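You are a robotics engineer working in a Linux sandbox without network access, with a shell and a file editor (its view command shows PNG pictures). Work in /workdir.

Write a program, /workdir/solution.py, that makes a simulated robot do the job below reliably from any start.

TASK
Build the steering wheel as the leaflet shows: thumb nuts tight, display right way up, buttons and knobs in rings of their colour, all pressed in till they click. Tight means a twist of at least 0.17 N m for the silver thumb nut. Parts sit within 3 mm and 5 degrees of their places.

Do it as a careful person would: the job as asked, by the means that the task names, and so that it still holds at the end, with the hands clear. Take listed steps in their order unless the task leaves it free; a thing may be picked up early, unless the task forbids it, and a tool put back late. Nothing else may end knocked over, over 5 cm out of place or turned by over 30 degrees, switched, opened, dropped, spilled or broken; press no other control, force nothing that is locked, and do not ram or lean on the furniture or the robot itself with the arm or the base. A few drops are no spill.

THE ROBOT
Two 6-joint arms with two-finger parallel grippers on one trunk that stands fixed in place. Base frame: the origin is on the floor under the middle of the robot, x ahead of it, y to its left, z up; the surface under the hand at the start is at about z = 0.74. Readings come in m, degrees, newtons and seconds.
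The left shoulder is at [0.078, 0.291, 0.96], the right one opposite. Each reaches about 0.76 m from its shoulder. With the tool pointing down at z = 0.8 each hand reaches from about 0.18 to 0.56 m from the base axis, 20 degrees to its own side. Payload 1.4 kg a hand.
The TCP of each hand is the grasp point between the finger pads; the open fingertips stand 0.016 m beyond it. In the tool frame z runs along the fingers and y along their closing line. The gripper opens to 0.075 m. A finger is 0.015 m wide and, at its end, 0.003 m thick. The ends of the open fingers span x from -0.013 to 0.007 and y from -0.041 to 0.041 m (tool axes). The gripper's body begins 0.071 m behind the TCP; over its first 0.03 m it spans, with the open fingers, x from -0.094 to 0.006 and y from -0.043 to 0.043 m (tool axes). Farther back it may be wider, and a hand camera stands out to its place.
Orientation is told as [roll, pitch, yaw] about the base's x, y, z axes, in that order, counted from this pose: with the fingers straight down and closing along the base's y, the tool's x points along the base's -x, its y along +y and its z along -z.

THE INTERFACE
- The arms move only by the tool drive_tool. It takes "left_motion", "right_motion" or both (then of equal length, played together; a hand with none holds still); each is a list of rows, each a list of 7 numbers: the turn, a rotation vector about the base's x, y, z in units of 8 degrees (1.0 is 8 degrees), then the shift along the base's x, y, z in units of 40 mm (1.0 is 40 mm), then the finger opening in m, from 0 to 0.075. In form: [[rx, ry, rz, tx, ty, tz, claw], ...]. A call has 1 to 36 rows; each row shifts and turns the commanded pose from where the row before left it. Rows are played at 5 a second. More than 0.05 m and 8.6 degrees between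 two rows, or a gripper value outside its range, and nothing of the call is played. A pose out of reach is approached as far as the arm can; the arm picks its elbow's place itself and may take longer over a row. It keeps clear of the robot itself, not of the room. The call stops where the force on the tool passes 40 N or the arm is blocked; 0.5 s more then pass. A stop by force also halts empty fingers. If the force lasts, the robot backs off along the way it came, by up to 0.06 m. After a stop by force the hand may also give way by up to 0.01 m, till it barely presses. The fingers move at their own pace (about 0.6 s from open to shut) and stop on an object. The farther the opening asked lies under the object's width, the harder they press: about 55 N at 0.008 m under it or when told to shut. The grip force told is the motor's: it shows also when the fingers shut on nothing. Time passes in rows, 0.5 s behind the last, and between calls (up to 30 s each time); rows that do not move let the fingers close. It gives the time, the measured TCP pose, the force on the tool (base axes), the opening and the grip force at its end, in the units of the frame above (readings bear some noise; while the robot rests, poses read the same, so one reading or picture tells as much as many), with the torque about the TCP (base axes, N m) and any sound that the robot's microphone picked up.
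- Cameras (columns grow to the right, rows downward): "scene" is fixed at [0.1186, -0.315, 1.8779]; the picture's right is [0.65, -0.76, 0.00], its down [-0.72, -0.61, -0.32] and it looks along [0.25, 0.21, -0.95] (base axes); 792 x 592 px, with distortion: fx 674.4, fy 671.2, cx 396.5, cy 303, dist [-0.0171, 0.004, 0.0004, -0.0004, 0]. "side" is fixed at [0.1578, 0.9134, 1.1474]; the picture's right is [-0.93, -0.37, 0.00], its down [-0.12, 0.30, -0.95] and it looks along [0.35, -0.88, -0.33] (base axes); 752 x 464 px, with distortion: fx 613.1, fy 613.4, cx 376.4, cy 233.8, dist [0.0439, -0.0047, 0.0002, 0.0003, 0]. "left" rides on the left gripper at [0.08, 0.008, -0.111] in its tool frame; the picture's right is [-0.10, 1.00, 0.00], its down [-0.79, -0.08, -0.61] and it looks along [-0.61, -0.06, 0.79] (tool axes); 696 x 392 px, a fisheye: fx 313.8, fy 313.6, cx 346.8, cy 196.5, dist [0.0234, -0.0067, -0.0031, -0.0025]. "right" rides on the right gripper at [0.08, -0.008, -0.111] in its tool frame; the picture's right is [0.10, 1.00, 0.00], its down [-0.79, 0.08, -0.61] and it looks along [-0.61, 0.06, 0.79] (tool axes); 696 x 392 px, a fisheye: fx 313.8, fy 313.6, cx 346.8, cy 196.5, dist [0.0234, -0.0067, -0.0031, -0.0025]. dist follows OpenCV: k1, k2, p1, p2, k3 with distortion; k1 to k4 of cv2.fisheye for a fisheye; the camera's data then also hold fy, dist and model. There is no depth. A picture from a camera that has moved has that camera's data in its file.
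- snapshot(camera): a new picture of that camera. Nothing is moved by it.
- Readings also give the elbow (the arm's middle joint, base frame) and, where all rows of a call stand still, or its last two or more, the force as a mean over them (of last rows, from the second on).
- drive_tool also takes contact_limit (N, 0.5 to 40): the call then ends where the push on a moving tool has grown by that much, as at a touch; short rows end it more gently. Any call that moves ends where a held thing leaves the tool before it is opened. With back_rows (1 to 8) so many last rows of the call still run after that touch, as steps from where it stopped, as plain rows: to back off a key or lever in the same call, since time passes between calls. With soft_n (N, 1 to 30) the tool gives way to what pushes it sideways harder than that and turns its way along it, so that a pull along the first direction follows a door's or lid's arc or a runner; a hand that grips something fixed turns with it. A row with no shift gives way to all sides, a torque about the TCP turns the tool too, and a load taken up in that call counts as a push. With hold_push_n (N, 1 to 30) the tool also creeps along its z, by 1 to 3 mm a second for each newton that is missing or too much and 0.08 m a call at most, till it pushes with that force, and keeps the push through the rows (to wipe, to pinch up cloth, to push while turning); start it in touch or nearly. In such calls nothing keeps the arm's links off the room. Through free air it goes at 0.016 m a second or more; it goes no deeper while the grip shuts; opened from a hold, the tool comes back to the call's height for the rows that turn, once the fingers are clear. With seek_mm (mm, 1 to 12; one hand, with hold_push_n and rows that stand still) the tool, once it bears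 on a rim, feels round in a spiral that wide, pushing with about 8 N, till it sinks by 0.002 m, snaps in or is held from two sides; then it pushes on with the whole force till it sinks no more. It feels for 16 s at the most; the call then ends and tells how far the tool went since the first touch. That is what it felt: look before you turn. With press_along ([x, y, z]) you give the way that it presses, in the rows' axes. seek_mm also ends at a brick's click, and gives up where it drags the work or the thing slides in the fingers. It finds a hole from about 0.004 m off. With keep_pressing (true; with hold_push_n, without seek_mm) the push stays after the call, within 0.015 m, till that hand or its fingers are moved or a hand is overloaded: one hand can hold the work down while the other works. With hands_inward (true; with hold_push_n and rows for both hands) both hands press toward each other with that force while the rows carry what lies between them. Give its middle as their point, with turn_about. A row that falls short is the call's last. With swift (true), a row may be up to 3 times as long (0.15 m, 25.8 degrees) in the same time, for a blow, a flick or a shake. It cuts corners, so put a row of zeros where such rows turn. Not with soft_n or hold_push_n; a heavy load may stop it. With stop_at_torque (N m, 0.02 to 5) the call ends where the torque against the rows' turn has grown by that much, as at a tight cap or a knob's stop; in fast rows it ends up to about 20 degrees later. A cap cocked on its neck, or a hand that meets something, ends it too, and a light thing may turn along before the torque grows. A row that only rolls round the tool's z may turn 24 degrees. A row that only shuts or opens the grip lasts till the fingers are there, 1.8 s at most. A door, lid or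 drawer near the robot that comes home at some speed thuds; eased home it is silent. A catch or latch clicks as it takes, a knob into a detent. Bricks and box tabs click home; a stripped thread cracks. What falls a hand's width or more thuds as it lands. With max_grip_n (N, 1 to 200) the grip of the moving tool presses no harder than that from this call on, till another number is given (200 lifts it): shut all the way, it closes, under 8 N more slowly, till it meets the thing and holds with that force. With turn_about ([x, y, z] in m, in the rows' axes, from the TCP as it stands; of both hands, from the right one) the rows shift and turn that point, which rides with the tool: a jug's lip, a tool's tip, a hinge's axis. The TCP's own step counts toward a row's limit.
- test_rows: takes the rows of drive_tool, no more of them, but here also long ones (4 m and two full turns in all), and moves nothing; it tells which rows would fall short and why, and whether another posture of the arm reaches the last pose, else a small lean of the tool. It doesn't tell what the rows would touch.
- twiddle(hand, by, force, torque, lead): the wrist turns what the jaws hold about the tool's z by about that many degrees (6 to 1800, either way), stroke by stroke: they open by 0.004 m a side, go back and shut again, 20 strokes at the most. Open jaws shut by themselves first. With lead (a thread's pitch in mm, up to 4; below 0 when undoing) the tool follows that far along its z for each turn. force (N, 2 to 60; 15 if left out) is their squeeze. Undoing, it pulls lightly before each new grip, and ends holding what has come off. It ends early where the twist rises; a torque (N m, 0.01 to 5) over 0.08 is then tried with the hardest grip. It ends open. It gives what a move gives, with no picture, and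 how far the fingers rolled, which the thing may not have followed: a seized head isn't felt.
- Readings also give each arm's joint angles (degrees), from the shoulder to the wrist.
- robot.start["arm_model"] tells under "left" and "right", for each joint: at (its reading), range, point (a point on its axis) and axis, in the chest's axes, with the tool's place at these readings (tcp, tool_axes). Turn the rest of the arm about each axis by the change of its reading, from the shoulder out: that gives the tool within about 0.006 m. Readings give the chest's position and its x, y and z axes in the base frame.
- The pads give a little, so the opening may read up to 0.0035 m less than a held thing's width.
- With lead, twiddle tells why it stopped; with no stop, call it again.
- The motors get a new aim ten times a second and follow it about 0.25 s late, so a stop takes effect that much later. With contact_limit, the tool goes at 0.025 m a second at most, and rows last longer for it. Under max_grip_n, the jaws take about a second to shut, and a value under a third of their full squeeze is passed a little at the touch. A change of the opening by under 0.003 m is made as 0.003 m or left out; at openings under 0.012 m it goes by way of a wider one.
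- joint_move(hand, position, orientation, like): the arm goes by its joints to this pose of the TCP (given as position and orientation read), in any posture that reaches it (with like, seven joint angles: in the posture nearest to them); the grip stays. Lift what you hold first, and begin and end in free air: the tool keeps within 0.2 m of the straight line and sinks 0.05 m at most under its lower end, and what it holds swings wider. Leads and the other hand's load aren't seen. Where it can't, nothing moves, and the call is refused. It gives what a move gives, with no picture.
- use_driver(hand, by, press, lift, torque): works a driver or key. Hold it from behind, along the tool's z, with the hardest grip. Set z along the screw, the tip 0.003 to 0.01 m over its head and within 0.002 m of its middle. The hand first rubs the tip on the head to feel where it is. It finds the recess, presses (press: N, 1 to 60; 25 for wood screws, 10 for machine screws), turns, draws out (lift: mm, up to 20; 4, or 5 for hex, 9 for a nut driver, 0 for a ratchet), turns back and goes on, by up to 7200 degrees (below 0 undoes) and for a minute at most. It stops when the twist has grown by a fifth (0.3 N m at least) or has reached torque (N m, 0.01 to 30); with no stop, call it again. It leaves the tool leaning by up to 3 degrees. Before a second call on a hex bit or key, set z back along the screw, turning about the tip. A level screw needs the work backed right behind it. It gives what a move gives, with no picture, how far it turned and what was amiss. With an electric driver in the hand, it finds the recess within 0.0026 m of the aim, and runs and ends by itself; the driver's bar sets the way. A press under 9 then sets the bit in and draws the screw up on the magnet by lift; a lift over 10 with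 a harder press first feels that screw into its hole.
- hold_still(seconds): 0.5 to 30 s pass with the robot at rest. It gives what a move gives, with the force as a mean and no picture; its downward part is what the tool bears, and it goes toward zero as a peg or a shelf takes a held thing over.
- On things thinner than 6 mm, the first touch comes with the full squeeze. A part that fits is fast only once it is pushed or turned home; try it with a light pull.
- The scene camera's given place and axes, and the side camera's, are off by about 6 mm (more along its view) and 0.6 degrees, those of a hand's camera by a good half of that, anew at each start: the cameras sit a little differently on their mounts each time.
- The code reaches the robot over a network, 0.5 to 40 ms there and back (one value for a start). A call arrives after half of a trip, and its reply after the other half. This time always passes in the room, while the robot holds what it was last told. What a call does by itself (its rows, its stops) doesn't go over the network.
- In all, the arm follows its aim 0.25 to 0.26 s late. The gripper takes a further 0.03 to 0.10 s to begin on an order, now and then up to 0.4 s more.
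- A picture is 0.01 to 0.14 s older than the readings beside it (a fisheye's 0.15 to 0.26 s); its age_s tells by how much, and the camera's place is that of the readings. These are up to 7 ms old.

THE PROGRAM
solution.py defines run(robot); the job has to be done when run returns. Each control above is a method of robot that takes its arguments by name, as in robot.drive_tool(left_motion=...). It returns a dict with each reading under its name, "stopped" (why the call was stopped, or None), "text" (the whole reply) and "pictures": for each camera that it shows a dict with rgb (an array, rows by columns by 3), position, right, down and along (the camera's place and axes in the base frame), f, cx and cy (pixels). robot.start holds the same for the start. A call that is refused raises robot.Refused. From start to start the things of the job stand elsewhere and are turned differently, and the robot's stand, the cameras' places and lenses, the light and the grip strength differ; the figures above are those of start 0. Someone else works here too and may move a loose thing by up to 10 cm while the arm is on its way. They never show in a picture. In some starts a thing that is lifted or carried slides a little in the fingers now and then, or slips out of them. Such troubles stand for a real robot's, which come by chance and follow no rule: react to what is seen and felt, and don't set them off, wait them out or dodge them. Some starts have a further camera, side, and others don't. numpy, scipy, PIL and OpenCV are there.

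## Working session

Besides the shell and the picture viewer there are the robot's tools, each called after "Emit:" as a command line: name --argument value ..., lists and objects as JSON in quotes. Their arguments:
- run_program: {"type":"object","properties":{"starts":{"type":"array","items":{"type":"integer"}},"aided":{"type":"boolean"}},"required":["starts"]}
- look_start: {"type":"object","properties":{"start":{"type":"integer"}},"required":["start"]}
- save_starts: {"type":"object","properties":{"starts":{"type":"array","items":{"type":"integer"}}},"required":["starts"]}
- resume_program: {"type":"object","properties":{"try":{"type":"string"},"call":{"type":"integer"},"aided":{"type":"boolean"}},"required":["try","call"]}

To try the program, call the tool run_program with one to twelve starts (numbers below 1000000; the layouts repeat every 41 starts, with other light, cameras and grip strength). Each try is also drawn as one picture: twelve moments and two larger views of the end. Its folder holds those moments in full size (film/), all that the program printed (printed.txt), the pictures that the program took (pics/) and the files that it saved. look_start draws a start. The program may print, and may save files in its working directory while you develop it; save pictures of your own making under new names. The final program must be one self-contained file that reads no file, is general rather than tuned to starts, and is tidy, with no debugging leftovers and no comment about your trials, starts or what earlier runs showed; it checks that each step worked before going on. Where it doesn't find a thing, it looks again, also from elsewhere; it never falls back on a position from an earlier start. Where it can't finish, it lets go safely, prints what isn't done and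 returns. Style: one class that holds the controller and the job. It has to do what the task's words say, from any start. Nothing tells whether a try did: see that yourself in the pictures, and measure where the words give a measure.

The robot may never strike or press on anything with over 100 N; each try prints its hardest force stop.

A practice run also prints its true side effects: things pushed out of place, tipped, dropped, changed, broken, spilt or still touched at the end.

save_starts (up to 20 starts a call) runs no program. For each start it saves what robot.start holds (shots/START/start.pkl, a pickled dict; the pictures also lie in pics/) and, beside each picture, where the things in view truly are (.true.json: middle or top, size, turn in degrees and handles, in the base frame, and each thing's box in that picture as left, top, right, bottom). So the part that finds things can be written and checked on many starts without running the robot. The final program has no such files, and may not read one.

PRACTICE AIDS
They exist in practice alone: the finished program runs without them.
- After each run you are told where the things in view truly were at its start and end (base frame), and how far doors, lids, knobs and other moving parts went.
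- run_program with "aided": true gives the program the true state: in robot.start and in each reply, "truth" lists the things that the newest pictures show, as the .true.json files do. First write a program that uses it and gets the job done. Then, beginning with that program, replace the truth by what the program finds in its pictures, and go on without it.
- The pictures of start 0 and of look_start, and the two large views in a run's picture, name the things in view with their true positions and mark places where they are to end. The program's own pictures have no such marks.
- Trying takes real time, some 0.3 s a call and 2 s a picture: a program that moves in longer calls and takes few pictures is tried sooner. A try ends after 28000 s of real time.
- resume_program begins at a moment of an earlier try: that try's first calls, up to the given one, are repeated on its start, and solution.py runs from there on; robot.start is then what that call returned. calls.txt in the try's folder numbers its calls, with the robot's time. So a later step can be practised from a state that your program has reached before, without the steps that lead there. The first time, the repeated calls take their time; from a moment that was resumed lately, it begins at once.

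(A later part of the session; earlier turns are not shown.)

```bash
cd /workdir; cat src/p8_job.py
```

```text
    # ------------------------------------------------------------ moving

    def angles_for(self, hand, T):
        """The joint readings for a true pose; rather than stretch the elbow straight, the tool leans a little."""
        outward = spin("z", heading(T[:3, 3] - shoulder_of(hand)))
        leans = pose(carry(T, PAD)) @ outward @ spin("y", -np.arange(0, 12, 0.2)) @ outward.T @ pose(-carry(T, PAD))
        angles = self.read_angles(hand, leans @ T)
        return angles[np.argmax(np.minimum(angles[:, 2], LOWEST_ANGLES[2] + 0.02))]

    def told_for(self, hand, T):
        return arm_pose(hand, self.angles_for(hand, T))[0]

    def drive(self, hand, path, trust=0.0, **options):
        """Plays a row for each of these read poses. Trust says how far the reading at the end tells where the arm rests."""
        steps = np.array([step_between(A, B) for A, B in zip([self.aim[hand], *path], path)])
        rows = np.column_stack([np.degrees(steps[:, 3:]) / 8, steps[:, :3] / 0.04, np.full(len(path), self.opening[hand])])
        self.parked.discard(hand)
        for first in range(0, len(rows), 36):
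            self.take_reading(self.robot.drive_tool(**{hand + "_motion": rows[first:first + 36].tolist()}, **options))
            if self.reading["stopped"] or any("out of reach" in key for key in self.reading):
                trust = 1.0
                break
        self.aim[hand] = nudge(path[-1], trust * step_between(path[-1], told_tool(self.reading, hand)))
        if self.held and self.held["hand"] == hand and self.reading[hand + "_grip_width"] < 0.55 * self.held["width"]:
            name = self.held["part"]["name"]
            self.let_go(self.where(name))
            self.known.discard(name)
            self.lost.add(name)
            raise Trouble(f"the {name} slipped out of the fingers")
        if self.reading[hand + "_joint angles"][3] < STRAIGHT_ELBOW:
            self.bend_elbow(hand)
            raise Trouble("the elbow was pushed straight")
        return self.reading

    def bend_elbow(self, hand):
        """Lifts a stretched arm and bends it by way of its joints, for rows cannot take it through that posture."""
        T = told_tool(self.reading, hand)
        position = T[:3, 3] - 0.06 * unit((T[:3, 3] - shoulder_of(hand)) * (1, 1, 0)) + 0.06 * UP
        orientation = Rotation.from_matrix((T @ TOOL_DOWN)[:3, :3]).as_euler("xyz", degrees=True)
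        self.take_reading(self.robot.joint_move(hand=hand, position=position.tolist(), orientation=orientation.tolist(),
                                                like=list(self.robot.start[hand + "_joint angles"])))
        self.aim[hand] = told_tool(self.reading, hand)

    def glide(self, hand, T, pace=0.12, trust=0.7, **options):
        """Goes straight to a true pose; pace is the share of a full row that each row may take."""
        step = step_between(self.aim[hand], self.told_for(hand, T))
        path = [nudge(self.aim[hand], share * step) for share in eased(row_length(step) / pace)]
        return self.drive(hand, path + path[-1:], trust, **options)

    def sink(self, hand, T, pace=0.12):
        """Glides down to a true pose, but no farther than to a firm touch."""
        return self.glide(hand, T, pace, contact_limit=15)

    def obstacles(self, but=()):
        boxes = list(self.blocks)
        for name in sorted(self.known - set(but)):
            if self.carrier[name] is None:
                boxes += boxes_of(self.things[name]["shape"], self.where(name))
        return boxes

    def spikes(self):
        return carry(self.where("jig"), self.things["jig"]["spikes"]) if "jig" in self.known else np.zeros((1, 3))

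    def gap_to_robot(self, hand, poses, points):
        """How far these points on the tool stay off the robot, truly and as its readings have it."""
        told = arm_pose(hand, self.read_angles(hand, poses))[0]
        return np.minimum(clearance(poses, points, ROBOT_BOXES, 0.03), clearance(told, points, ROBOT_BOXES, 0.03))

    def travel(self, hand, T):
        """Goes to a true pose by way of the joints, rising and swinging out as far as it takes to clear everything."""
        points = np.concatenate(gripper_points(self.opening[hand]))
        if self.held and self.held["hand"] == hand:
            part = self.held["part"]
            points = np.concatenate([points, carry(self.value[part["name"]], corners_of(part["shape"])[::3])])
        boxes, ends = self.obstacles(), np.array([self.tool(hand), T])
        best, floor = None, ends[:, 2, 3].min()
        for height, bulge in itertools.product(np.arange(floor, max(floor + 0.01, 1.02), 0.02), (0.0, 0.06)):
            raised = [self.angles_for(hand, lifted(end, height)) for end in ends]
            halfway = self.true_arm(hand, np.mean(raised, 0))[0]
            halfway[:2, 3] += bulge * unit(halfway[:3, 3] - shoulder_of(hand))[:2]
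            corners = np.array([self.angles[hand], raised[0], self.read_angles(hand, halfway), raised[1], self.angles_for(hand, T)])
            corners[1:] = np.clip(corners[1:], LOWEST_ANGLES + 0.02, HIGHEST_ANGLES - 0.02)
            legs = [np.linspace(a, b, int(np.degrees(abs(b - a)).max() / 3) + 2)[1:] for a, b in zip(corners, corners[1:])]
            crossing = self.true_arm(hand, np.concatenate([corners[1:2], *legs[1:3]]))[0]
            gap = min(clearance(crossing, points, boxes).min(), lowest(crossing, points).min() - TABLE,
                      gap_to_spikes(crossing, self.opening[hand], self.spikes()).min(),
                      self.gap_to_robot(hand, crossing, points).min() * 3)
            if best is None or gap > best[0] + 1 * MM:
                best = gap, legs
            if gap > 0.025:
                break
        way = [self.aim[hand], *arm_pose(hand, np.concatenate(best[1]))[0]]
        steps = [step_between(A, B) for A, B in zip(way, way[1:])]
        ends = np.cumsum([row_length(step) for step in steps])
        places = np.interp(eased(ends[-1] / 0.9) * ends[-1], np.r_[0, ends], np.arange(len(way)))
        path = [nudge(way[index], (place - index) * steps[index])
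                for place, index in zip(places, np.minimum(places.astype(int), len(steps) - 1))]
        if self.drive(hand, path + path[-1:], 0.4)["stopped"]:
            raise Trouble("the arm was stopped on its way")

    def grasp(self, hand, opening):
        self.opening[hand] = min(opening, WIDE_OPEN)
        return self.drive(hand, [self.aim[hand]])[hand + "_grip_width"]

    def park(self, hand):
        if hand not in self.parked:
            self.travel(hand, tool_pose((0.17, 0.56 * side_of(hand), 0.97), 70 * side_of(hand), 8))
            self.parked.add(hand)

    def rise(self, hand, height, pace=0.4):
        self.glide(hand, shift(z=height) @ self.tool(hand), pace)

    def withdraw(self, hand):
        """Draws the fingers clear of what they were at; beside the robot's shelf they go on to above it."""
        self.glide(hand, pose(0.04 * way_out(self.tool(hand))) @ self.tool(hand), 0.4)
        x, _, z = self.tool(hand)[:3, 3]
        if x < SHELF_FRONT + 0.08 and z < SHELF_TOP:
            self.glide(hand, lifted(self.tool(hand), SHELF_TOP + 0.02), 0.4)

    def push(self, hand, force, rows=6, **options):
        """Presses straight down with this force."""
        return self.drive(hand, [self.aim[hand]] * rows, 1.0, hold_push_n=force, press_along=[0, 0, -1], **options)

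    def touch_down(self, hand, distance):
        """Comes to rest gently on what lies about this far below."""
        floor, rows = self.tool(hand)[2, 3] - distance - 0.012, int(distance / 0.003) + 4
        for _ in range(10):
            height = self.tool(hand)[2, 3]
            self.push(hand, 3, rows)
            rows = 6
            if not floor < self.tool(hand)[2, 3] < height - 1.5 * MM:
                return

    def press(self, hand, name, most):
        """Presses straight down on a part from a touch, ever harder until it clicks or up to this force, and eases off.
        The wrist is soft, so each joint is aimed beyond its place by as much as it gives under that force."""
        angles = arm_angles(hand, self.aim[hand])
        give = -GIVE * joint_effects(arm_pose(hand, angles)[1], carry(self.aim[hand], PAD))[2]
        for force in range(6, most + 1, 6):
            self.drive(hand, arm_pose(hand, angles + np.outer((force - 3, force, force), give))[0])
            if name in self.clicked or self.reading["stopped"]:
                break
        step = step_between(self.aim[hand], arm_pose(hand, angles + min(force, 7) * give)[0])
        self.drive(hand, [nudge(self.aim[hand], share * step) for share in eased(row_length(step) / 0.3)], 1.0)

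    # ------------------------------------------------------------ planning

    def ease(self, hand, poses, openings, boxes, rise=0.035):
        """How easily the hand takes each of these poses and rises from it: 1 with room to spare, below 0 not at all."""
        room = np.minimum(*(joint_room(self.read_angles(hand, shift(z=z) @ poses)) for z in (0.0, rise)))
        result = np.minimum(room / 16, 1.0)
        sizes = np.round(np.broadcast_to(openings, len(poses)) / 0.003)
        for size in np.unique(sizes[result > 0]):
            chosen = (result > 0) & (sizes == size)
            tools, (tips, shanks, body) = poses[chosen], gripper_points(size * 0.003)
            finger_gap = np.minimum.reduce([clearance(shift(z=3 * MM) @ tools, tips, boxes, 0.005), lowest(tools, tips) - TABLE + 3 * MM,
                                            clearance(tools, shanks, boxes, 0.005), lowest(tools, shanks) - TABLE + 1 * MM])
            body_gap = np.minimum.reduce([clearance(tools, body, boxes, 0.016), lowest(tools, body) - TABLE,
                                          gap_to_spikes(tools, size * 0.003, self.spikes()) - 3 * MM,
                                          self.gap_to_robot(hand, tools, np.concatenate([tips, shanks, body])) - 4 * MM])
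            result[chosen] = np.minimum.reduce([result[chosen], finger_gap / 0.004, body_gap / 0.015])
        return result

    def is_blind(self, hand, poses):
        """Whether the hand's camera does not see these poses of the tool from a little over them."""
        return is_behind_shelf((poses @ self.value[hand + " camera"])[..., :3, 3] + 0.022 * UP, poses[..., :3, 3])

    def costs(self, hand, places, ways, boxes, spare=SPARE, least=0.1, rise=0.035):
        """What it costs to hold a part at each place in each of these ways, with the fingers open by spare more."""
        poses = (places[:, None] @ ways["poses"]).reshape(-1, 4, 4)
        ease = self.ease(hand, poses, opening_for(poses, np.tile(ways["widths"], len(places)), spare), boxes, rise)
        cost = 1.5 * (1 - ease) ** 2 + 0.06 * abs(arm_angles(hand, poses)[:, 5]) + np.where(ease > least, 0.0, np.inf)
        cost += 0.5 * self.is_blind(hand, poses)
        return cost.reshape(len(places), len(ways["poses"]))

    def taking_costs(self, hand, part, places, ways, boxes):
        """The same for a part's own holds, which are made for a part that stands about level or for a round one that lies."""
        suits = np.where(ways["lying"], lies(part, places)[:, None], places[:, 2:3, 2] > (0.97 if "core" in part else 0.8))
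        return np.where(suits, self.costs(hand, places, ways, boxes) + ways["fault"], np.inf)

    def seats(self, part):
        return self.seat_of(part) @ spin("z", part["turns"])

    def seating_costs(self, hand, part, ways, boxes, least=0.22):
        """What it costs to seat a part in each of its turns and each of these ways; a nearly stretched arm presses badly."""
        seats, raised = self.seats(part), {**ways, "poses": shift(z=overhang(ways)) @ ways["poses"]}
        engages = (ways["poses"][:, 2, 2] < -0.22) & (overhang(ways) < part["depth"] - 1.5 * MM)
        costs = self.costs(hand, seats, raised, boxes, 0.008, least, min(part["depth"] + 0.007, 0.035))
        elbows = np.degrees(self.read_angles(hand, seats[:, None] @ ways["poses"])[..., 2])
        return np.where(engages, costs + 0.2 * np.clip((-36 - elbows) / 10, 0, 1), np.inf)

    def assembly(self, part):
        """Boxes around all that is built before a part's turn."""
        earlier = self.parts[:[item["name"] for item in self.parts].index(part["name"])]
        return [box for item in earlier if item["kind"] != part["kind"] or item["kind"] == "plate"
                for box in boxes_of(item["shape"], self.seat_of(item))]

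    def free_places(self, part):
        """Poses on bare bench, among the other things and in reach, in which a part may be laid down.
        One that is too far over to be stood up is tipped so far that it falls the right way."""
        points, corners = GRID[::6, ::6].reshape(-1, 3), corners_of(part["shape"])
        size = np.linalg.norm(corners[:, :2], axis=1).max()
        boxes = self.obstacles([part["name"]]) + self.assembly(self.parts[-1]) + ROBOT_BOXES
        room = cv2.distanceTransform(self.bare.astype(np.uint8), cv2.DIST_L2, 5)[::6, ::6].ravel() * GRID_STEP
        room = np.minimum(room, clearance(pose(points), np.zeros((1, 3)), boxes, 0.2))
        reach = np.min([abs(np.linalg.norm((points - shoulder_of(hand))[:, :2], axis=1) - 0.33) for hand in HANDS], axis=0)
        merit = np.where((room > 0.022 + 0.3 * size) & (reach < 0.25), np.minimum(room - size, 0.045) - reach / 10, -np.inf)
        rests = [part["rests"][index] for index in part["lay"]]
        uprightness = self.resting(part)[2, 2]
        if is_round(part) and uprightness < -0.5:
            rests.append(shift(z=2 * MM) @ rests[-1] @ spin("y", 13))
        elif is_long(part) and uprightness < 0.6:
            tipped = spin("x", np.array([52, -52, 90, -90])) if uprightness > -0.5 else spin("y", np.array([62, -62, 73, -73, 180]))
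            rests += list(shift(z=6 * MM - lowest(tipped, corners)) @ tipped)
        rests = [spin("z", yaw) @ rest for rest in rests for yaw in ((0,) if is_round(part) and not lies(part, rest) else range(0, 360, 20))]
        places = []
        while len(places) < 24 * len(rests) and merit.max() > -np.inf:
            point = points[merit.argmax()]
            places += [pose(point) @ rest for rest in rests]
            merit[np.linalg.norm(points - point, axis=1) < 0.055] = -np.inf
        places = np.array(places).reshape(-1, 4, 4)
        return places[clearance(places, np.concatenate([corners, corners / 2]), boxes) > 0.014]

    def stopovers(self, part, boxes):
        """Free places for a part, and what it costs to bring it from each to its seat, with one more stop at most."""
        places, ways, tables = self.free_places(part), part["holds"], []
        for hand in HANDS:
            seating, useful = self.seating_costs(hand, part, ways, boxes).min(0), ways["lying"].copy()
            for cost in (seating + ways["fault"], ways["fault"] + 0.3 * self.random.random(len(seating))):
                useful[np.argsort(cost)[:40]] = True
            tables.append((self.taking_costs(hand, part, places, some(ways, useful), boxes), seating[useful]))
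        taking, seating = (np.concatenate(column, -1) for column in zip(*tables))
        onward = (taking + (taking + seating).min(1, keepdims=True)).min(0, initial=np.inf) + DETOUR
        return places, (taking + np.minimum(seating, onward)).min(1) + DETOUR

    def plan(self, part, aside, favourite=None):
        """The hand and the hold to take a part with, for its seat or for a place from which it is easier to; None if there is none."""
        T, now = self.resting(part), self.obstacles([part["name"]])
        later, options = now + self.assembly(part) * aside, []

        def offer(hand, ways, costs, straight):
            costs = costs + 0.3 * (favourite == other(hand))
            for failed_hand, failed in self.failed_holds[part["name"]]:
                costs += 0.8 * (failed_hand == hand) * (np.linalg.norm((T @ ways["poses"] - failed) * (1, 1, 1, 30), axis=(1, 2)) < 0.7)
            if len(costs):
                options.append({**some(ways, costs.argmin()), "hand": hand, "cost": costs.min(), "straight": straight})

        def cheapest():
            return min(options, key=lambda option: option["cost"], default={"cost": np.inf})

        taking = {hand: self.taking_costs(hand, part, T[None], part["holds"], now)[0] for hand in HANDS}
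        for hand in HANDS * (not aside):
            offer(hand, part["holds"], taking[hand] + self.seating_costs(hand, part, part["holds"], now).min(0), True)
        if cheapest()["cost"] > DETOUR + 0.4 and min(costs.min() for costs in taking.values()) < np.inf:
            places, remaining = self.stopovers(part, later)
            for hand in HANDS:
                best = np.argsort(taking[hand])[:min(60, np.isfinite(taking[hand]).sum())]
                laying = self.costs(hand, places, some(part["holds"], best), later) + remaining[:, None]
                offer(hand, some(part["holds"], best), taking[hand][best] + laying.min(0, initial=np.inf), False)
        if cheapest()["cost"] > 2.2 and "core" in part:
            ways = rough_holds(part, T, top_under(T[:3, 3], self.tops(part))[0])
            for hand in HANDS:
                offer(hand, ways, self.costs(hand, T[None], ways, now)[0] + ways["fault"] + 2.0, False)
        return cheapest() if cheapest()["cost"] < np.inf else None

    def plan_load(self, aside):
        """Where to take the held part: a free place, or None for its seat."""
        hand, part = self.held["hand"], self.held["part"]
        way, boxes = self.load_way(), self.obstacles() + self.assembly(part) * aside
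        straight = self.seating_costs(hand, part, way, boxes).min() if self.held["square"] and not aside else np.inf
        if straight < 1.0:
            return None
        places, remaining = self.stopovers(part, boxes)
        laying = self.costs(hand, places, way, boxes)[:, 0] + np.minimum(remaining, 9.0 - 4 * places[:, 2, 2])
        falls = is_long(part) * (places[:, 2, 2] < 0.9)
        laying += 20 * falls * (0.05 - clearance(places, corners_of(part["shape"]), boxes))
        for tried in self.tried_places[part["name"]]:
            laying += 0.5 * (np.linalg.norm((places - tried) * (1, 1, 1, 10), axis=(1, 2)) < 0.7)
        if min(straight, laying.min(initial=np.inf)) == np.inf:
            raise Trouble(f"the {part['name']} is held askew")
        return None if straight < laying.min(initial=np.inf) else places[laying.argmin()]

    def plan_drag(self, part):
        """The hand, its first pose and its way for dragging a part, and where that part will end as it trails behind.
        The taller the part, the nearer its middle the fingers must bear, or it tips; a plate on its edge is meant to."""
        T, boxes, corners = self.resting(part), self.obstacles([part["name"]]), corners_of(part["shape"])
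        top, long = np.r_[self.centre(part)[:2], carry(T, corners)[:, 2].max()], is_long(part)
        rim, drags, options = np.zeros((1, 3)), [], []
        if "top" in part and T[2, 2] > 0.9:
            outline, height, _ = part["top"]
            rim = (carry(T, halo(outline, height, -8)) - top) * (1, 1, 0)
            rim *= (30 - height) * MM / max(abs(rim).max(), 0.03)
        for angle, length, share in itertools.product(range(0, 360, 15), (0.03, 0.05, 0.07), (1, -1 if long else 0.4)):
            move = carry(spin("z", angle), (length, 0, 0))
            lead = share * (unit(T[:3, 0] * (1, 1, 0)) * 0.028 if long else rim[np.argmax(rim @ move)])
            tail, path = top - lead, []
            for spot in np.linspace(top + lead, top + lead + move, 8):
                tail = spot - unit(spot - tail) * 2 * np.linalg.norm(lead)
                path.append(pose(spot) @ spin("z", long * (heading(spot - tail) - heading(lead))) @ pose(-top - lead) @ T)
            gaps = clearance(np.array(path), corners, boxes, 0.004)
            if gaps.min() >= gaps[0] and unit(lead) @ unit(move) > -0.4:
                for hand in HANDS:
                    out = (path[-1][:3, 3] - shoulder_of(hand)) * (1, 1, 0)
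                    effort = abs(np.linalg.norm(out) - 0.35) + 0.07 * long * abs(unit(out) @ path[-1][:3, 1])
                    effort -= 0.3 * (part["kind"] == "plate") * abs(unit(move) @ T[:3, 2])
                    drags.append((effort + 0.01 * self.random.random(), hand, top + lead, move, path[-1]))
        leans = touching(tool_pose((0, 0, 0), *combinations(range(0, 360, 15), range(-20, 51, 10), range(-70, 71, 10))))
        for effort, hand, spot, move, end in sorted(drags, key=lambda drag: drag[0])[:24]:
            costs = self.costs(hand, pose(np.linspace(spot, spot + move, 3)), {"poses": leans, "widths": np.zeros(len(leans))}, boxes, 0.0)
            costs = costs.max(0) + leans[:, 2, 2]
            options.append((costs.min() + 30 * effort, hand, pose(spot) @ leans[costs.argmin()], move, end))
        best = min(options, key=lambda option: option[0], default=[np.inf])
        if best[0] == np.inf:
            raise Trouble(f"no hand reaches the {part['name']}")
        return best[1:]

    def load_way(self):
        return one_way(inverse(self.value[self.held["part"]["name"]]), self.held["width"])

    def is_hemmed_in(self, part):
        """Whether what is built before a part's turn would cover it or make it hard to take."""
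        gone = [item["name"] for item in self.parts if item["kind"] != part["kind"] or item["kind"] == "plate"] + [part["name"]]
        now, built, T = self.obstacles(gone), self.assembly(part), self.resting(part)
        rough = rough_holds(part, T, top_under(T[:3, 3], self.tops(part))[0]) if "core" in part else some(part["holds"], [])

        def easiest(boxes):
            return min(np.r_[self.taking_costs(hand, part, T[None], part["holds"], boxes)[0],
                             self.costs(hand, T[None], rough, boxes)[0] + rough["fault"] + DETOUR].min() for hand in HANDS)

        return clearance(T[None], corners_of(part["shape"]), built)[0] < 0.002 or easiest(now + built) >= max(easiest(now) + 0.3, 1.0)
```

```bash
cd /workdir; cat dev/M dev/L; ls runs/039_start225 | head -30; grep "====\|TROUBLE" runs/039_start225/log.txt | cut -c1-160
```

```text
#!/usr/bin/env python
"""M run start n n n ... [crop=x0,y0,x1,y1] [cols=3] [w=464]: montage of overlay pictures into v/a.png"""
import sys,glob,cv2,numpy as np
a=[x for x in sys.argv[1:] if '=' not in x]; o=dict(x.split('=') for x in sys.argv[1:] if '=' in x)
ims=[];run,start=a[0],a[1]
for n in a[2:]:
    if ':' in n: start,n=n.split(':')
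    d=glob.glob(f'/workdir/runs/*{run}_start{start}')[0]
    if 'raw' in o:
        import os; A=sorted(int(os.path.basename(f)[1:5]) for f in glob.glob(d+'/s[0-9]*.pkl')); B=sorted((int(os.path.basename(f).split('_')[0]),f) for f in glob.glob(d+'/pics/*.png') if not os.path.basename(f).startswith('000_')); im=cv2.imread(B[len(B)-len(A)+A.index(int(n))][1]); im=cv2.resize((255*(im/255.)**.75).astype(np.uint8),None,fx=2,fy=2,interpolation=cv2.INTER_CUBIC)
    else: im=cv2.imread(f'{d}/o{int(n):04d}.jpg')
    if 'crop' in o: x0,y0,x1,y1=[2*int(v) for v in o['crop'].split(',')]; im=im[y0:y1,x0:x1]
    w=int(o.get('w',464)); im=cv2.resize(im,(w,im.shape[0]*w//im.shape[1]),interpolation=cv2.INTER_AREA)
    cv2.putText(im,f'{start}:{n}',(4,14),0,.5,(0,255,255)); ims.append(im)
c=min(int(o.get('cols',3)),len(ims)); h=max(i.shape[0] for i in ims); ims=[np.pad(i,((0,h-i.shape[0]),(0,0),(0,0))) for i in ims]
ims+=[0*ims[0]]*(-len(ims)%c)
cv2.imwrite('/workdir/v/a.png',np.vstack([np.hstack(ims[i:i+c]) for i in range(0,len(ims),c)]))
#!/bin/bash
# L run start from to [width]: lines of a log
awk -v a=$3 -v b=$4 '{n=substr($1,2,length($1)-2)+0} n>=a && n<=b' /workdir/runs/*$1_start$2/log.txt | sed 's/  */ /g; s/\[ /[/g; s/ \]/]/g; s/np.float64//g; s/array//g' | cut -c1-${5:-190}
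c0059.pkl
c0071.pkl
c0098.pkl
c0129.pkl
c0164.pkl
c0202.pkl
c0233.pkl
c0310.pkl
c0386.pkl
c0460.pkl
c0481.pkl
c0520.pkl
c0555.pkl
c0591.pkl
c0665.pkl
c0707.pkl
c0732.pkl
c0784.pkl
c0803.pkl
c0821.pkl
c0844.pkl
c0874.pkl
c0883.pkl
c0937.pkl
c0991.pkl
c1045.pkl
c1099.pkl
c1131.pkl
c1164.pkl
c1202.pkl
[59] ==== clamp plate aside t150
[70] TROUBLE in approach the clamp plate does not show under the fingers
[71] ==== clamp plate aside t180
[98] ==== paddle bar  t229
[129] ==== spacer  t301
[164] ==== wheel plate  t372
[202] ==== clamp plate  t432
[233] ==== thumb nut 1  t484
[310] ==== thumb nut 2  t674
[386] ==== thumb nut 3  t859
[460] ==== white button  t1038
[481] ==== white button  t1090
[520] ==== blue button  t1165
[555] ==== yellow button  t1228
[591] ==== orange button  t1293
[664] TROUBLE in advance the orange button did not click
[665] ==== red button  t1445
[707] ==== green button  t1516
[732] ==== green button  t1576
[784] ==== orange button  t1664
[802] TROUBLE in advance the orange button did not click
[803] ==== orange button  t1687
[820] TROUBLE in advance the orange button did not click
[821] ==== orange button  t1709
[835] TROUBLE in plan_load the orange button is held askew
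[836] TROUBLE in plan_load the orange button is held askew
[844] ==== orange button  t1771
[873] TROUBLE in confirm the orange button does not sit at its seat
[874] ==== orange button  t1822
[882] TROUBLE in inspect the orange button is not where it was
[883] ==== orange button  t1845
[936] TROUBLE in inspect the orange button is not where it was
[937] ==== orange button  t1984
[990] TROUBLE in inspect the orange button is not where it was
[991] ==== orange button  t2120
[1044] TROUBLE in inspect the orange button is not where it was
[1045] ==== orange button  t2253
[1098] TROUBLE in inspect the orange button is not where it was
[1099] ==== purple knob  t2388
[1131] ==== gold knob  t2445
[1164] ==== display  t2497
[1202] ==== left grip  t2554
[1234] ==== right grip  t2603
[1278] TROUBLE in insert the right grip has turned in the fingers
[1287] ==== right grip  t2724
```

```bash
cd /workdir; dev/L 039 225 821 990 200 | grep -v "drive\|told" | head -150
```

```text
[821] d r n6 t1709 [503 -213 893 15 9 0] e57 F [0.1 0.4 -1.7] tz 0.0 w0.0 g0 
[821] ==== orange button t1709
[821] plan -> right cost 2.16 tool [511 -210 818 -84 0 0] rel pitch 0 w17.7 ROUGH -6 0
[822] d r n5 t1716 [494 -218 884 25 9 0] e64 F [2.8 1.2 0.4] tz -0.02 w74.5 g0 
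[823] see r wheel plate ok 0.89 n306 [0.4 1.1 -0. 0. -0.2 0.4] sd [2.8 2.3 2.4 0.3 0.5 0.4] | true [448 -145 800] y-90 t0 bel-true [2.4 -0.2 0.2] y-90 t0
[823] spot r orange button 0.81 p0.94 e0.73 r-1 [511 -210 802 -91 0] | true [506 -213 809] y-41 t84 bel-true [4.6 2.5 -6.1] y-91 t0
[824] d r n12 t1720 [500 -201 888 -33 10 0] e62 F [-2.9 -1.1 -0.5] tz -0.01 w74.5 g0 
[825] see r wheel plate ok 0.98 n185 [0.5 0.9 -1.3 -0. -0. -0.2] sd [3.4 2.9 2.8 0.4 0.6 0.5] | true [448 -145 800] y-90 t0 bel-true [2.4 -0.2 0.2] y-90 t0
[825] see r orange button ok 0.61/0.63 n71 [-0.2 0.4 -0.3 0. 0. -2.] sd [0.6 0.6 0.6 0.3 0.2 5.9] | true [506 -213 809] y-41 t84 bel-true [4.6 2.8 -6.2] y-93 t0
[825] plan -> right cost 2.16 tool [511 -210 818 96 0 0] rel pitch 0 w17.6 ROUGH 9 -0
[826] d r n1 t1728 [501 -200 889 -33 10 0] e62 F [-2.6 -0.3 -0.7] tz 0.0 w31.1 g0 
[827] d r n22 t1733 [511 -212 865 95 0 -1] e60 F [-2.2 -1.1 -0.4] tz 0.01 w31.1 g0 
[828] see r orange button ok 0.71/0.71 n81 [2.2 -1.9 2. 0. -0.5 -1.2] sd [3.1 3.4 3.4 0.5 0.7 4.9] | true [506 -213 809] y-41 t84 bel-true [4.6 2.8 -6.2] y-94 t0
[829] d r n7 t1736 [510 -211 842 95 0 0] e63 {'contact_limit': 15} F [0.6 0.1 0.5] tz -0.03 w31.1 g0 
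[830] see r orange button ok 0.70/0.70 n91 [1.5 -2.8 0.8 0.1 -0.3 -1.7] sd [1.5 1.8 2.8 0.4 0.4 3.9] | true [506 -213 809] y-41 t84 bel-true [4.5 2.7 -6.1] y-95 t0
[831] d r n6 t1738 [510 -209 828 94 0 0] e63 {'contact_limit': 15} F [-2.6 -0.7 1.1] tz 0.0 w31.1 g0 
[832] d r n6 t1740 [510 -209 819 94 0 0] e65 {'contact_limit': 15} F [0.3 -0.3 0.7] tz -0.04 w31.1 g0 
[833] d r n1 t1741 [510 -210 819 94 0 0] e65 F [-1. 0.4 1.7] tz 0.01 w18.2 g58 
[834] d r n6 t1742 [510 -211 848 94 0 0] e61 F [0.4 -0.3 -1.5] tz 0.01 w18.2 g58 
[835] see r orange button ok 0.54/0.47 n90 [-0.8 1.3 1.1 -3.2 1.4 -0.3] sd [1. 1.5 1.5 3. 1.5 1.5] | true [508 -215 837] y-21 t88 bel-true [3. 4.2 -3.8] y93 t3
[835] TROUBLE in plan_load the orange button is held askew
[835] recover 
[836] d r n6 t1749 [512 -212 888 93 0 0] e53 F [-0.7 -1.1 -0.2] tz -0.02 w17.9 g58 
[836] TROUBLE in plan_load the orange button is held askew
[836] lay_down 
[837] d r n31 t1760 [508 -206 851 -95 3 -2] e64 F [0.7 0.4 0.5] tz 0.0 w17.9 g58 
[838] see r orange button ok 0.45/0.42 n91 [-0.5 -0.1 -0.2 1.2 -0. -0.2] sd [0.3 0.9 1.2 1.4 1.1 1.5] | true [508 -206 841] y145 t82 bel-true [2.2 -4.3 -4.4] y-96 t1
[839] d r n8 t1763 [510 -208 834 -95 4 -1] e67 {'contact_limit': 15} F [-3. -0.7 0.9] tz 0.0 w17.9 g58 
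[840] d r n8 t1765 [509 -208 824 -95 4 -2] e68 {'hold_push_n': 3} F [-0.6 -0.3 0.6] tz 0.0 w17.9 g58 
[841] d r n6 t1767 [510 -208 820 -95 4 -2] e68 {'hold_push_n': 3} F [-0.7 -0.6 2.4] tz -0.01 w17.9 g58 
[842] d r n6 t1769 [510 -208 821 -95 4 -1] e68 {'hold_push_n': 3} F [-1.1 -0.3 4.7] tz 0.01 w17.9 g57 
[842] release 
[843] d r n1 t1770 [510 -207 821 -95 4 -1] e68 F [-1.8 -0.5 0.4] tz 0.02 w29.1 g0 
[844] d r n6 t1771 [512 -207 856 -95 4 -2] e62 F [-0.1 -0.7 -0.3] tz 0.05 w29.1 g0 
[844] ==== orange button t1771
[844] plan -> right cost 0.01 tool [509 -211 821 10 8 0] rel pitch 8 w18.0 seat
[845] d r n21 t1778 [495 -218 884 25 9 0] e64 F [-0.4 0.2 -0.4] tz 0.02 w74.8 g0 
[846] see r wheel plate ok 0.89 n304 [-0. 1. 0.2 -0.1 -0.1 0.4] sd [3.5 3.1 3. 0.4 0.6 0.5] | true [448 -145 800] y-90 t0 bel-true [2.5 -0.2 0.2] y-90 t0
[846] spot r orange button 0.90 p0.98 e0.85 r-1 [510 -211 802 -93 0] | true [509 -207 809] y143 t79 bel-true [0.9 -3.6 -6.] y-93 t0
[847] d r n14 t1782 [503 -197 888 -48 10 1] e61 F [-0.6 -0.2 0.2] tz 0.01 w74.8 g0 
[848] see r wheel plate ok 0.94 n175 [0.8 1.2 -0.8 0. -0.1 -0.1] sd [3.4 3. 2.8 0.4 0.6 0.5] | true [448 -145 800] y-90 t0 bel-true [2.5 -0.2 0.2] y-90 t0
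[848] see r orange button ok 0.66/0.66 n71 [0.3 0.5 -0.2 -0. 0. -2.5] sd [0.6 0.6 0.6 0.3 0.2 5.6] | true [509 -207 809] y143 t79 bel-true [1.2 -3.3 -6.1] y-96 t0
[848] plan -> right cost 0.01 tool [509 -211 821 9 8 0] rel pitch 8 w18.0 seat
[849] see r wheel plate ok 0.96 n178 [-0.3 -0.2 -0.1 -0.1 0. 0.1] sd [0.3 0.3 0.4 0.2 0.1 0.1] | true [448 -145 800] y-90 t0 bel-true [2.5 -0.2 0.3] y-90 t0
[849] seen_at_seat -> (([-0.6, -0.5, -1. , -0.1, -0.2, 0.2]), '| true [509 -207 809] y143 t79 bel-true [2.5 -3.2 -6.5] y-90 t0')
[849] press_home 
[850] d r n1 t1787 [503 -198 890 -48 10 1] e60 F [-2.5 -0.8 -0.4] tz -0.03 w0.0 g44 
[851] d r n12 t1790 [513 -211 879 14 12 0] e62 F [-2. 0.8 -0.5] tz -0.05 w0.0 g44 
[852] see r wheel plate ok 0.96 n270 [0.6 -1.6 -0.4 -0. 0. 0.1] sd [3.3 2.9 2.8 0.4 0.6 0.5] | true [448 -145 800] y-90 t0 bel-true [2.5 -0.2 0.3] y-90 t0
[853] d r n8 t1793 [512 -210 855 15 12 0] e66 {'contact_limit': 15} F [-0.2 -0.4 0.3] tz -0.04 w0.0 g44 
[854] see r wheel plate ok 0.98 n272 [-0.2 0.1 -0.3 -0. 0.1 -0.2] sd [1.7 1.3 1.5 0.2 0.3 0.3] | true [448 -145 800] y-90 t0 bel-true [2.5 -0.2 0.3] y-90 t0
[855] d r n6 t1795 [514 -210 841 15 12 0] e67 {'contact_limit': 15} F [-1.6 -0.6 -0.5] tz -0.02 w0.0 g44 
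[856] d r n7 t1797 [513 -210 836 15 12 0] e68 {'hold_push_n': 3} F [-0.2 -0. 2.4] tz -0.05 w0.0 g44 
[857] d r n6 t1798 [514 -210 836 15 12 0] e67 {'hold_push_n': 3} F [-0.4 -0.1 4.] tz -0.04 w0.0 g45 
[857] press 
[858] d r n3 t1799 [515 -211 835 15 12 0] e67 F [-1.5 -0.6 6.9] tz -0.02 w0.0 g44 
[859] d r n3 t1801 [515 -211 834 15 12 0] e68 F [0.8 -0.6 18.2] tz 0.01 w0.0 g44 
[860] d r n3 t1802 [515 -212 833 15 12 0] e68 F [-0.7 -1.2 22.1] tz 0.01 w0.0 g45 
[861] d r n3 t1803 [512 -212 830 15 12 0] e68 F [1.8 -0.8 28.3] tz 0.01 w0.0 g44 
[862] d r n3 t1804 [514 -212 825 15 12 0] e69 F [0.7 -0.2 29.8] tz 0.02 w0.0 g45 
[863] d r n3 t1805 [513 -213 824 15 12 0] e69 F [0.4 -0.7 36.6] tz 0.04 w0.0 g44 
[864] d r n3 t1806 [522 -214 833 15 14 -1] e68 F [0.7 -2.1 12.6] tz 0.07 w0.0 g0 row 3: the force on the tool passed its limit at 42 N (the readings are from after the stop) 
[865] d r n4 t1808 [505 -212 821 16 10 0] e69 F [-1.2 -0.9 0.4] tz -0.01 w0.0 g0 
[866] d r n6 t1809 [503 -212 862 16 9 0] e63 F [-1.1 -0.5 -0.2] tz 0.03 w0.0 g0 
[867] see r wheel plate ok 0.93 n289 [0.3 1.9 2.3 0.1 -0.2 0.1] sd [3.4 2.3 3. 0.3 0.7 0.4] | true [448 -145 800] y-90 t0 bel-true [2.5 -0.2 0.3] y-90 t0
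[867] seen_at_seat -> (None, '| true [493 -198 811] y159 t90 bel-true [18.5 -12.2 -8.5] y-90 t0')
[868] d r n17 t1814 [503 -201 866 100 0 1] e61 F [0.3 0.2 0.8] tz -0.01 w74.8 g0 
[870] see r wheel plate ok 0.93 n269 [1.5 -1. -1.2 -0.3 -0.2 0.2] sd [3.2 3. 2.9 0.4 0.6 0.5] | true [448 -145 800] y-90 t0 bel-true [2.5 -0.2 0.3] y-90 t0
[870] seen_at_seat -> (None, '| true [493 -198 811] y159 t90 bel-true [18.5 -12.2 -8.5] y-90 t0')
[871] d r n27 t1820 [505 -194 862 -63 19 0] e66 F [0.3 0. 0.4] tz 0.0 w74.8 g0 
[873] see r wheel plate ok 0.97 n249 [2.1 -0.6 -1.3 -0.1 -0.3 -0.2] sd [3.4 3.1 2.9 0.4 0.6 0.5] | true [448 -145 800] y-90 t0 bel-true [2.5 -0.2 0.3] y-90 t0
[873] seen_at_seat -> (None, '| true [493 -198 811] y159 t90 bel-true [18.5 -12.2 -8.5] y-90 t0')
[873] TROUBLE in confirm the orange button does not sit at its seat
[873] recover 
[874] d r n6 t1822 [507 -193 897 -63 19 0] e60 F [0.4 -0.1 -1.5] tz -0.02 w74.8 g0 
[874] ==== orange button t1822
[874] plan -> right cost 0.01 tool [510 -211 820 15 8 0] rel pitch 8 w18.0 seat
[875] d r n16 t1828 [496 -216 886 25 10 0] e64 F [-1.5 0. -0.8] tz 0.0 w74.8 g0 
[876] see r wheel plate ok 0.96 n309 [0.1 -1.3 -0. -0. 0. 0.1] sd [3.6 3.1 3. 0.4 0.7 0.5] | true [448 -145 800] y-90 t0 bel-true [2.5 -0.2 0.3] y-90 t0
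[877] d r n12 t1832 [499 -199 887 -33 10 0] e62 F [1.9 -0.3 1.] tz 0.04 w74.8 g0 
[878] see r wheel plate ok 0.93 n224 [0.8 0.6 -0.6 0. -0.1 -0.3] sd [3.2 2.8 2.7 0.4 0.6 0.5] | true [448 -145 800] y-90 t0 bel-true [2.5 -0.2 0.3] y-90 t0
[879] d r n10 t1836 [496 -213 884 10 10 0] e64 F [1.8 1.3 0.3] tz -0.02 w74.8 g0 
[880] see r wheel plate ok 0.94 n311 [-0.1 -1. 0.6 -0.1 -0. 0.2] sd [3.2 2.7 2.6 0.4 0.6 0.5] | true [448 -145 800] y-90 t0 bel-true [2.5 -0.2 0.3] y-90 t0
[881] d r n19 t1842 [506 -198 885 116 -9 0] e67 F [-1.7 -0.9 -0.2] tz -0.02 w74.8 g0 
[882] see r wheel plate ok 0.92 n184 [0.6 -0.6 0.3 -0.4 -0.2 0.5] sd [3.3 3.1 3. 0.4 0.6 0.5] | true [448 -145 800] y-90 t0 bel-true [2.5 -0.2 0.3] y-90 t0
[882] TROUBLE in inspect the orange button is not where it was
[882] recover 
[883] d r n6 t1845 [507 -199 924 116 -9 0] e59 F [-1.1 0.1 -2.1] tz 0.01 w74.8 g0 
[883] ==== orange button t1845
[883] search ['orange button']
[884] d r n29 t1852 [167 -560 972 -69 7 -1] e100 F [0.6 0.5 0.2] tz -0.02 w74.8 g0 
[885] spot s orange button 0.47 p0.68 e0.66 r0 [491 -208 811 64 90] | true [493 -198 811] y159 t90 bel-true [-1.7 -9.1 0.3] y64 t90
[886] d l n29 t1860 [510 10 820 -97 29 0] e52 F [-0.9 -0.1 1.2] tz -0.02 w75.0 g0 
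[889] d l n8 t1864 [435 19 808 -104 39 0] e87 F [0.4 -0.3 1.5] tz 0.02 w75.0 g0 
[891] d l n29 t1872 [173 561 967 69 8 0] e102 F [-0.1 1.7 0.2] tz -0.02 w75.0 g0 
[892] d r n26 t1878 [496 -300 818 82 30 0] e80 F [-1.2 -0.4 0.9] tz -0.03 w74.8 g0 
[894] d r n8 t1881 [411 -299 817 83 30 0] e107 F [-0.8 0.4 0.8] tz -0.01 w74.8 g0 
[896] d r n26 t1888 [173 -562 968 -69 9 0] e102 F [1. -1.9 -0.2] tz 0.01 w74.8 g0 
[897] d l n27 t1894 [237 140 933 -96 0 0] e116 F [0.5 -1.1 -1.] tz 0.02 w75.0 g0 
[899] d l n11 t1898 [283 84 933 -46 1 0] e96 F [0.2 0.6 0.6] tz -0.04 w75.0 g0 
[901] d l n9 t1901 [465 61 905 -49 19 0] e73 F [-0.3 0.4 0.6] tz 0.03 w75.0 g0 
[903] d l n11 t1905 [529 303 923 -1 11 0] e52 F [-1.4 0.7 0.5] tz -0.04 w75.0 g0 
[906] spot s orange button 0.51 p0.68 e0.72 r0 [491 -208 811 63 90] | true [493 -198 811] y159 t90 bel-true [-1.9 -9.3 0.3] y63 t90
[907] d l n11 t1912 [358 480 931 30 -1 0] e83 F [1.8 0.5 -0.9] tz -0.01 w75.0 g0 
[909] d l n10 t1915 [385 260 933 -8 -1 0] e90 F [0.2 -0.4 -0.5] tz -0.02 w75.0 g0 
[911] d l n17 t1920 [236 283 934 85 0 1] e132 F [1.3 -0.2 1.2] tz 0.0 w75.0 g0 
[913] d l n12 t1924 [169 558 969 71 8 0] e103 F [-1.2 -1.9 -0.9] tz -0.01 w75.0 g0 
[914] d r n27 t1930 [239 -142 932 95 0 0] e114 F [0.6 0.3 0.3] tz 0.0 w74.8 g0 
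[916] d r n11 t1934 [281 -83 933 46 1 0] e93 F [-1.4 -1.8 -0.5] tz 0.0 w74.8 g0 
[917] spot r orange button 0.65 p0.69 e0.88 r-1 [500 -210 803 -90 0] | true [493 -198 811] y159 t90 bel-true [7.2 -12.2 -8.] y-90 t0
[918] d r n10 t1938 [418 19 905 6 19 0] e60 F [-2. -2.1 -1.2] tz 0.06 w74.8 g0 
[920] d r n13 t1943 [494 -305 900 -1 19 -1] e83 F [3.1 0.5 0.9] tz -0.04 w74.8 g0 
[923] d r n10 t1948 [333 -462 921 -31 11 0] e104 F [1.5 -0.7 0.1] tz -0.03 w74.8 g0 
[925] d r n14 t1953 [263 -390 883 38 39 1] e140 F [0.5 -0.4 1.] tz -0.04 w74.8 g0 
[927] d r n22 t1959 [240 -279 933 -84 0 0] e130 F [0.8 0.3 -0.2] tz 0.01 w74.8 g0 
[928] search -> ['missing']
[928] plan -> right cost 0.01 tool [499 -211 821 15 8 0] rel pitch 8 w18.0 seat
[929] d r n21 t1966 [486 -221 886 41 10 0] e69 F [-2.7 -0.3 -0.1] tz 0.0 w74.8 g0 
[930] see r wheel plate ok 0.97 n311 [-0.3 0.5 -0.7 -0. 0. 0.4] sd [3.5 3.1 3. 0.4 0.6 0.5] | true [448 -145 800] y-90 t0 bel-true [2.5 -0.2 0.3] y-90 t0
[931] d r n14 t1971 [490 -198 887 -33 10 1] e67 F [-0.7 -0.9 0.8] tz 0.05 w74.8 g0 
[932] see r wheel plate ok 0.92 n231 [0.1 0.9 -1. 0. 0. -0.2] sd [3.5 3. 2.9 0.4 0.6 0.5] | true [448 -145 800] y-90 t0 bel-true [2.5 -0.2 0.3] y-90 t0
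[933] d r n10 t1975 [483 -212 882 11 10 -1] e70 F [-0.2 0.2 -0.7] tz -0.03 w74.8 g0 
[934] see r wheel plate ok 0.94 n311 [0.1 -0.5 0.4 -0.1 -0.1 0.2] sd [3.2 2.6 2.7 0.4 0.6 0.5] | true [448 -145 800] y-90 t0 bel-true [2.5 -0.2 0.3] y-90 t0
[935] d r n18 t1980 [501 -212 889 116 0 0] e68 F [-1.9 -0.7 0.] tz -0.04 w74.8 g0 
[936] see r wheel plate ok 0.89 n221 [0.5 -0.4 -0.1 -0.2 -0.1 0.5] sd [3.5 3.1 3.1 0.4 0.6 0.5] | true [448 -145 800] y-90 t0 bel-true [2.5 -0.2 0.3] y-90 t0
[936] TROUBLE in inspect the orange button is not where it was
[936] recover 
[937] d r n6 t1984 [503 -213 927 116 0 0] e59 F [0.4 0.4 -0.7] tz -0.03 w74.8 g0 
[937] ==== orange button t1984
[937] search ['orange button']
[938] d r n29 t1990 [169 -558 971 -69 8 0] e101 F [1.5 -0.7 0.7] tz 0.01 w74.8 g0 
[939] spot s orange button 0.45 p0.64 e0.68 r1 [492 -208 811 74 73] | true [493 -198 811] y159 t90 bel-true [-1.1 -9.3 0.] y74 t73
[940] d l n29 t1998 [512 10 820 -97 30 0] e50 F [-0.8 1. -0.4] tz 0.0 w75.0 g0 
[943] d l n8 t2003 [437 19 807 -104 39 0] e87 F [0.2 -0.9 1.] tz 0.01 w75.0 g0 
[945] d l n29 t2010 [172 561 968 69 9 0] e103 F [1.5 1.9 0.7] tz -0.02 w75.0 g0 
[946] d r n26 t2016 [495 -298 816 82 30 0] e81 F [-1.2 0.1 0.7] tz -0.01 w74.8 g0 
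[948] d r n8 t2020 [411 -300 817 83 30 1] e107 F [-0.7 0.6 0.8] tz -0.05 w74.8 g0 
[950] d r n26 t2027 [172 -559 967 -69 8 0] e102 F [-0.1 -0.3 -1.2] tz 0.01 w74.8 g0 
[951] d l n27 t2033 [241 139 933 -95 0 0] e116 F [1.8 -1.1 0.6] tz 0.05 w75.0 g0 
[953] d l n11 t2036 [282 83 933 -46 0 0] e95 F [-1.5 1. -1.] tz -0.04 w75.0 g0 
[955] d l n9 t2040 [465 60 905 -49 19 0] e73 F [0.2 0.8 1.] tz 0.02 w75.0 g0 
[957] d l n11 t2043 [529 305 922 -1 11 0] e52 F [-3.1 0.3 -0.6] tz 0.01 w75.0 g0 
[960] spot s orange button 0.48 p0.64 e0.74 r1 [492 -208 811 75 73] | true [493 -198 811] y159 t90 bel-true [-1.1 -9.1 0.] y75 t73
[961] d l n11 t2050 [358 477 931 30 -1 0] e83 F [1.6 0.1 0.2] tz 0.0 w75.0 g0 
[963] d l n10 t2053 [385 259 933 -8 0 0] e90 F [1.3 -0.5 0.3] tz -0.03 w75.0 g0 
[965] d l n16 t2058 [237 281 934 84 0 1] e132 F [1.1 0.2 0.6] tz -0.01 w75.0 g0 
[967] d l n12 t2062 [171 559 969 71 8 0] e102 F [-0.6 -1.4 0.1] tz 0.04 w75.0 g0 
[968] d r n27 t2068 [237 -143 933 95 1 0] e115 F [-0.4 -1.1 -0.1] tz -0.01 w74.8 g0 
[970] d r n11 t2072 [280 -83 934 46 1 0] e93 F [-1.1 -0.8 -0.2] tz 0.01 w74.8 g0 
[971] spot r orange button 0.67 p0.70 e0.90 r-1 [500 -210 803 -90 0] | true [493 -198 811] y159 t90 bel-true [7.4 -12.1 -8.] y-90 t0
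```

```bash
cd /workdir; dev/M 039 225 823 846 867 876 878 880 882 930 932 raw=1 crop=200,80,500,330 cols=3 w=450
```

```text
(no output)
```

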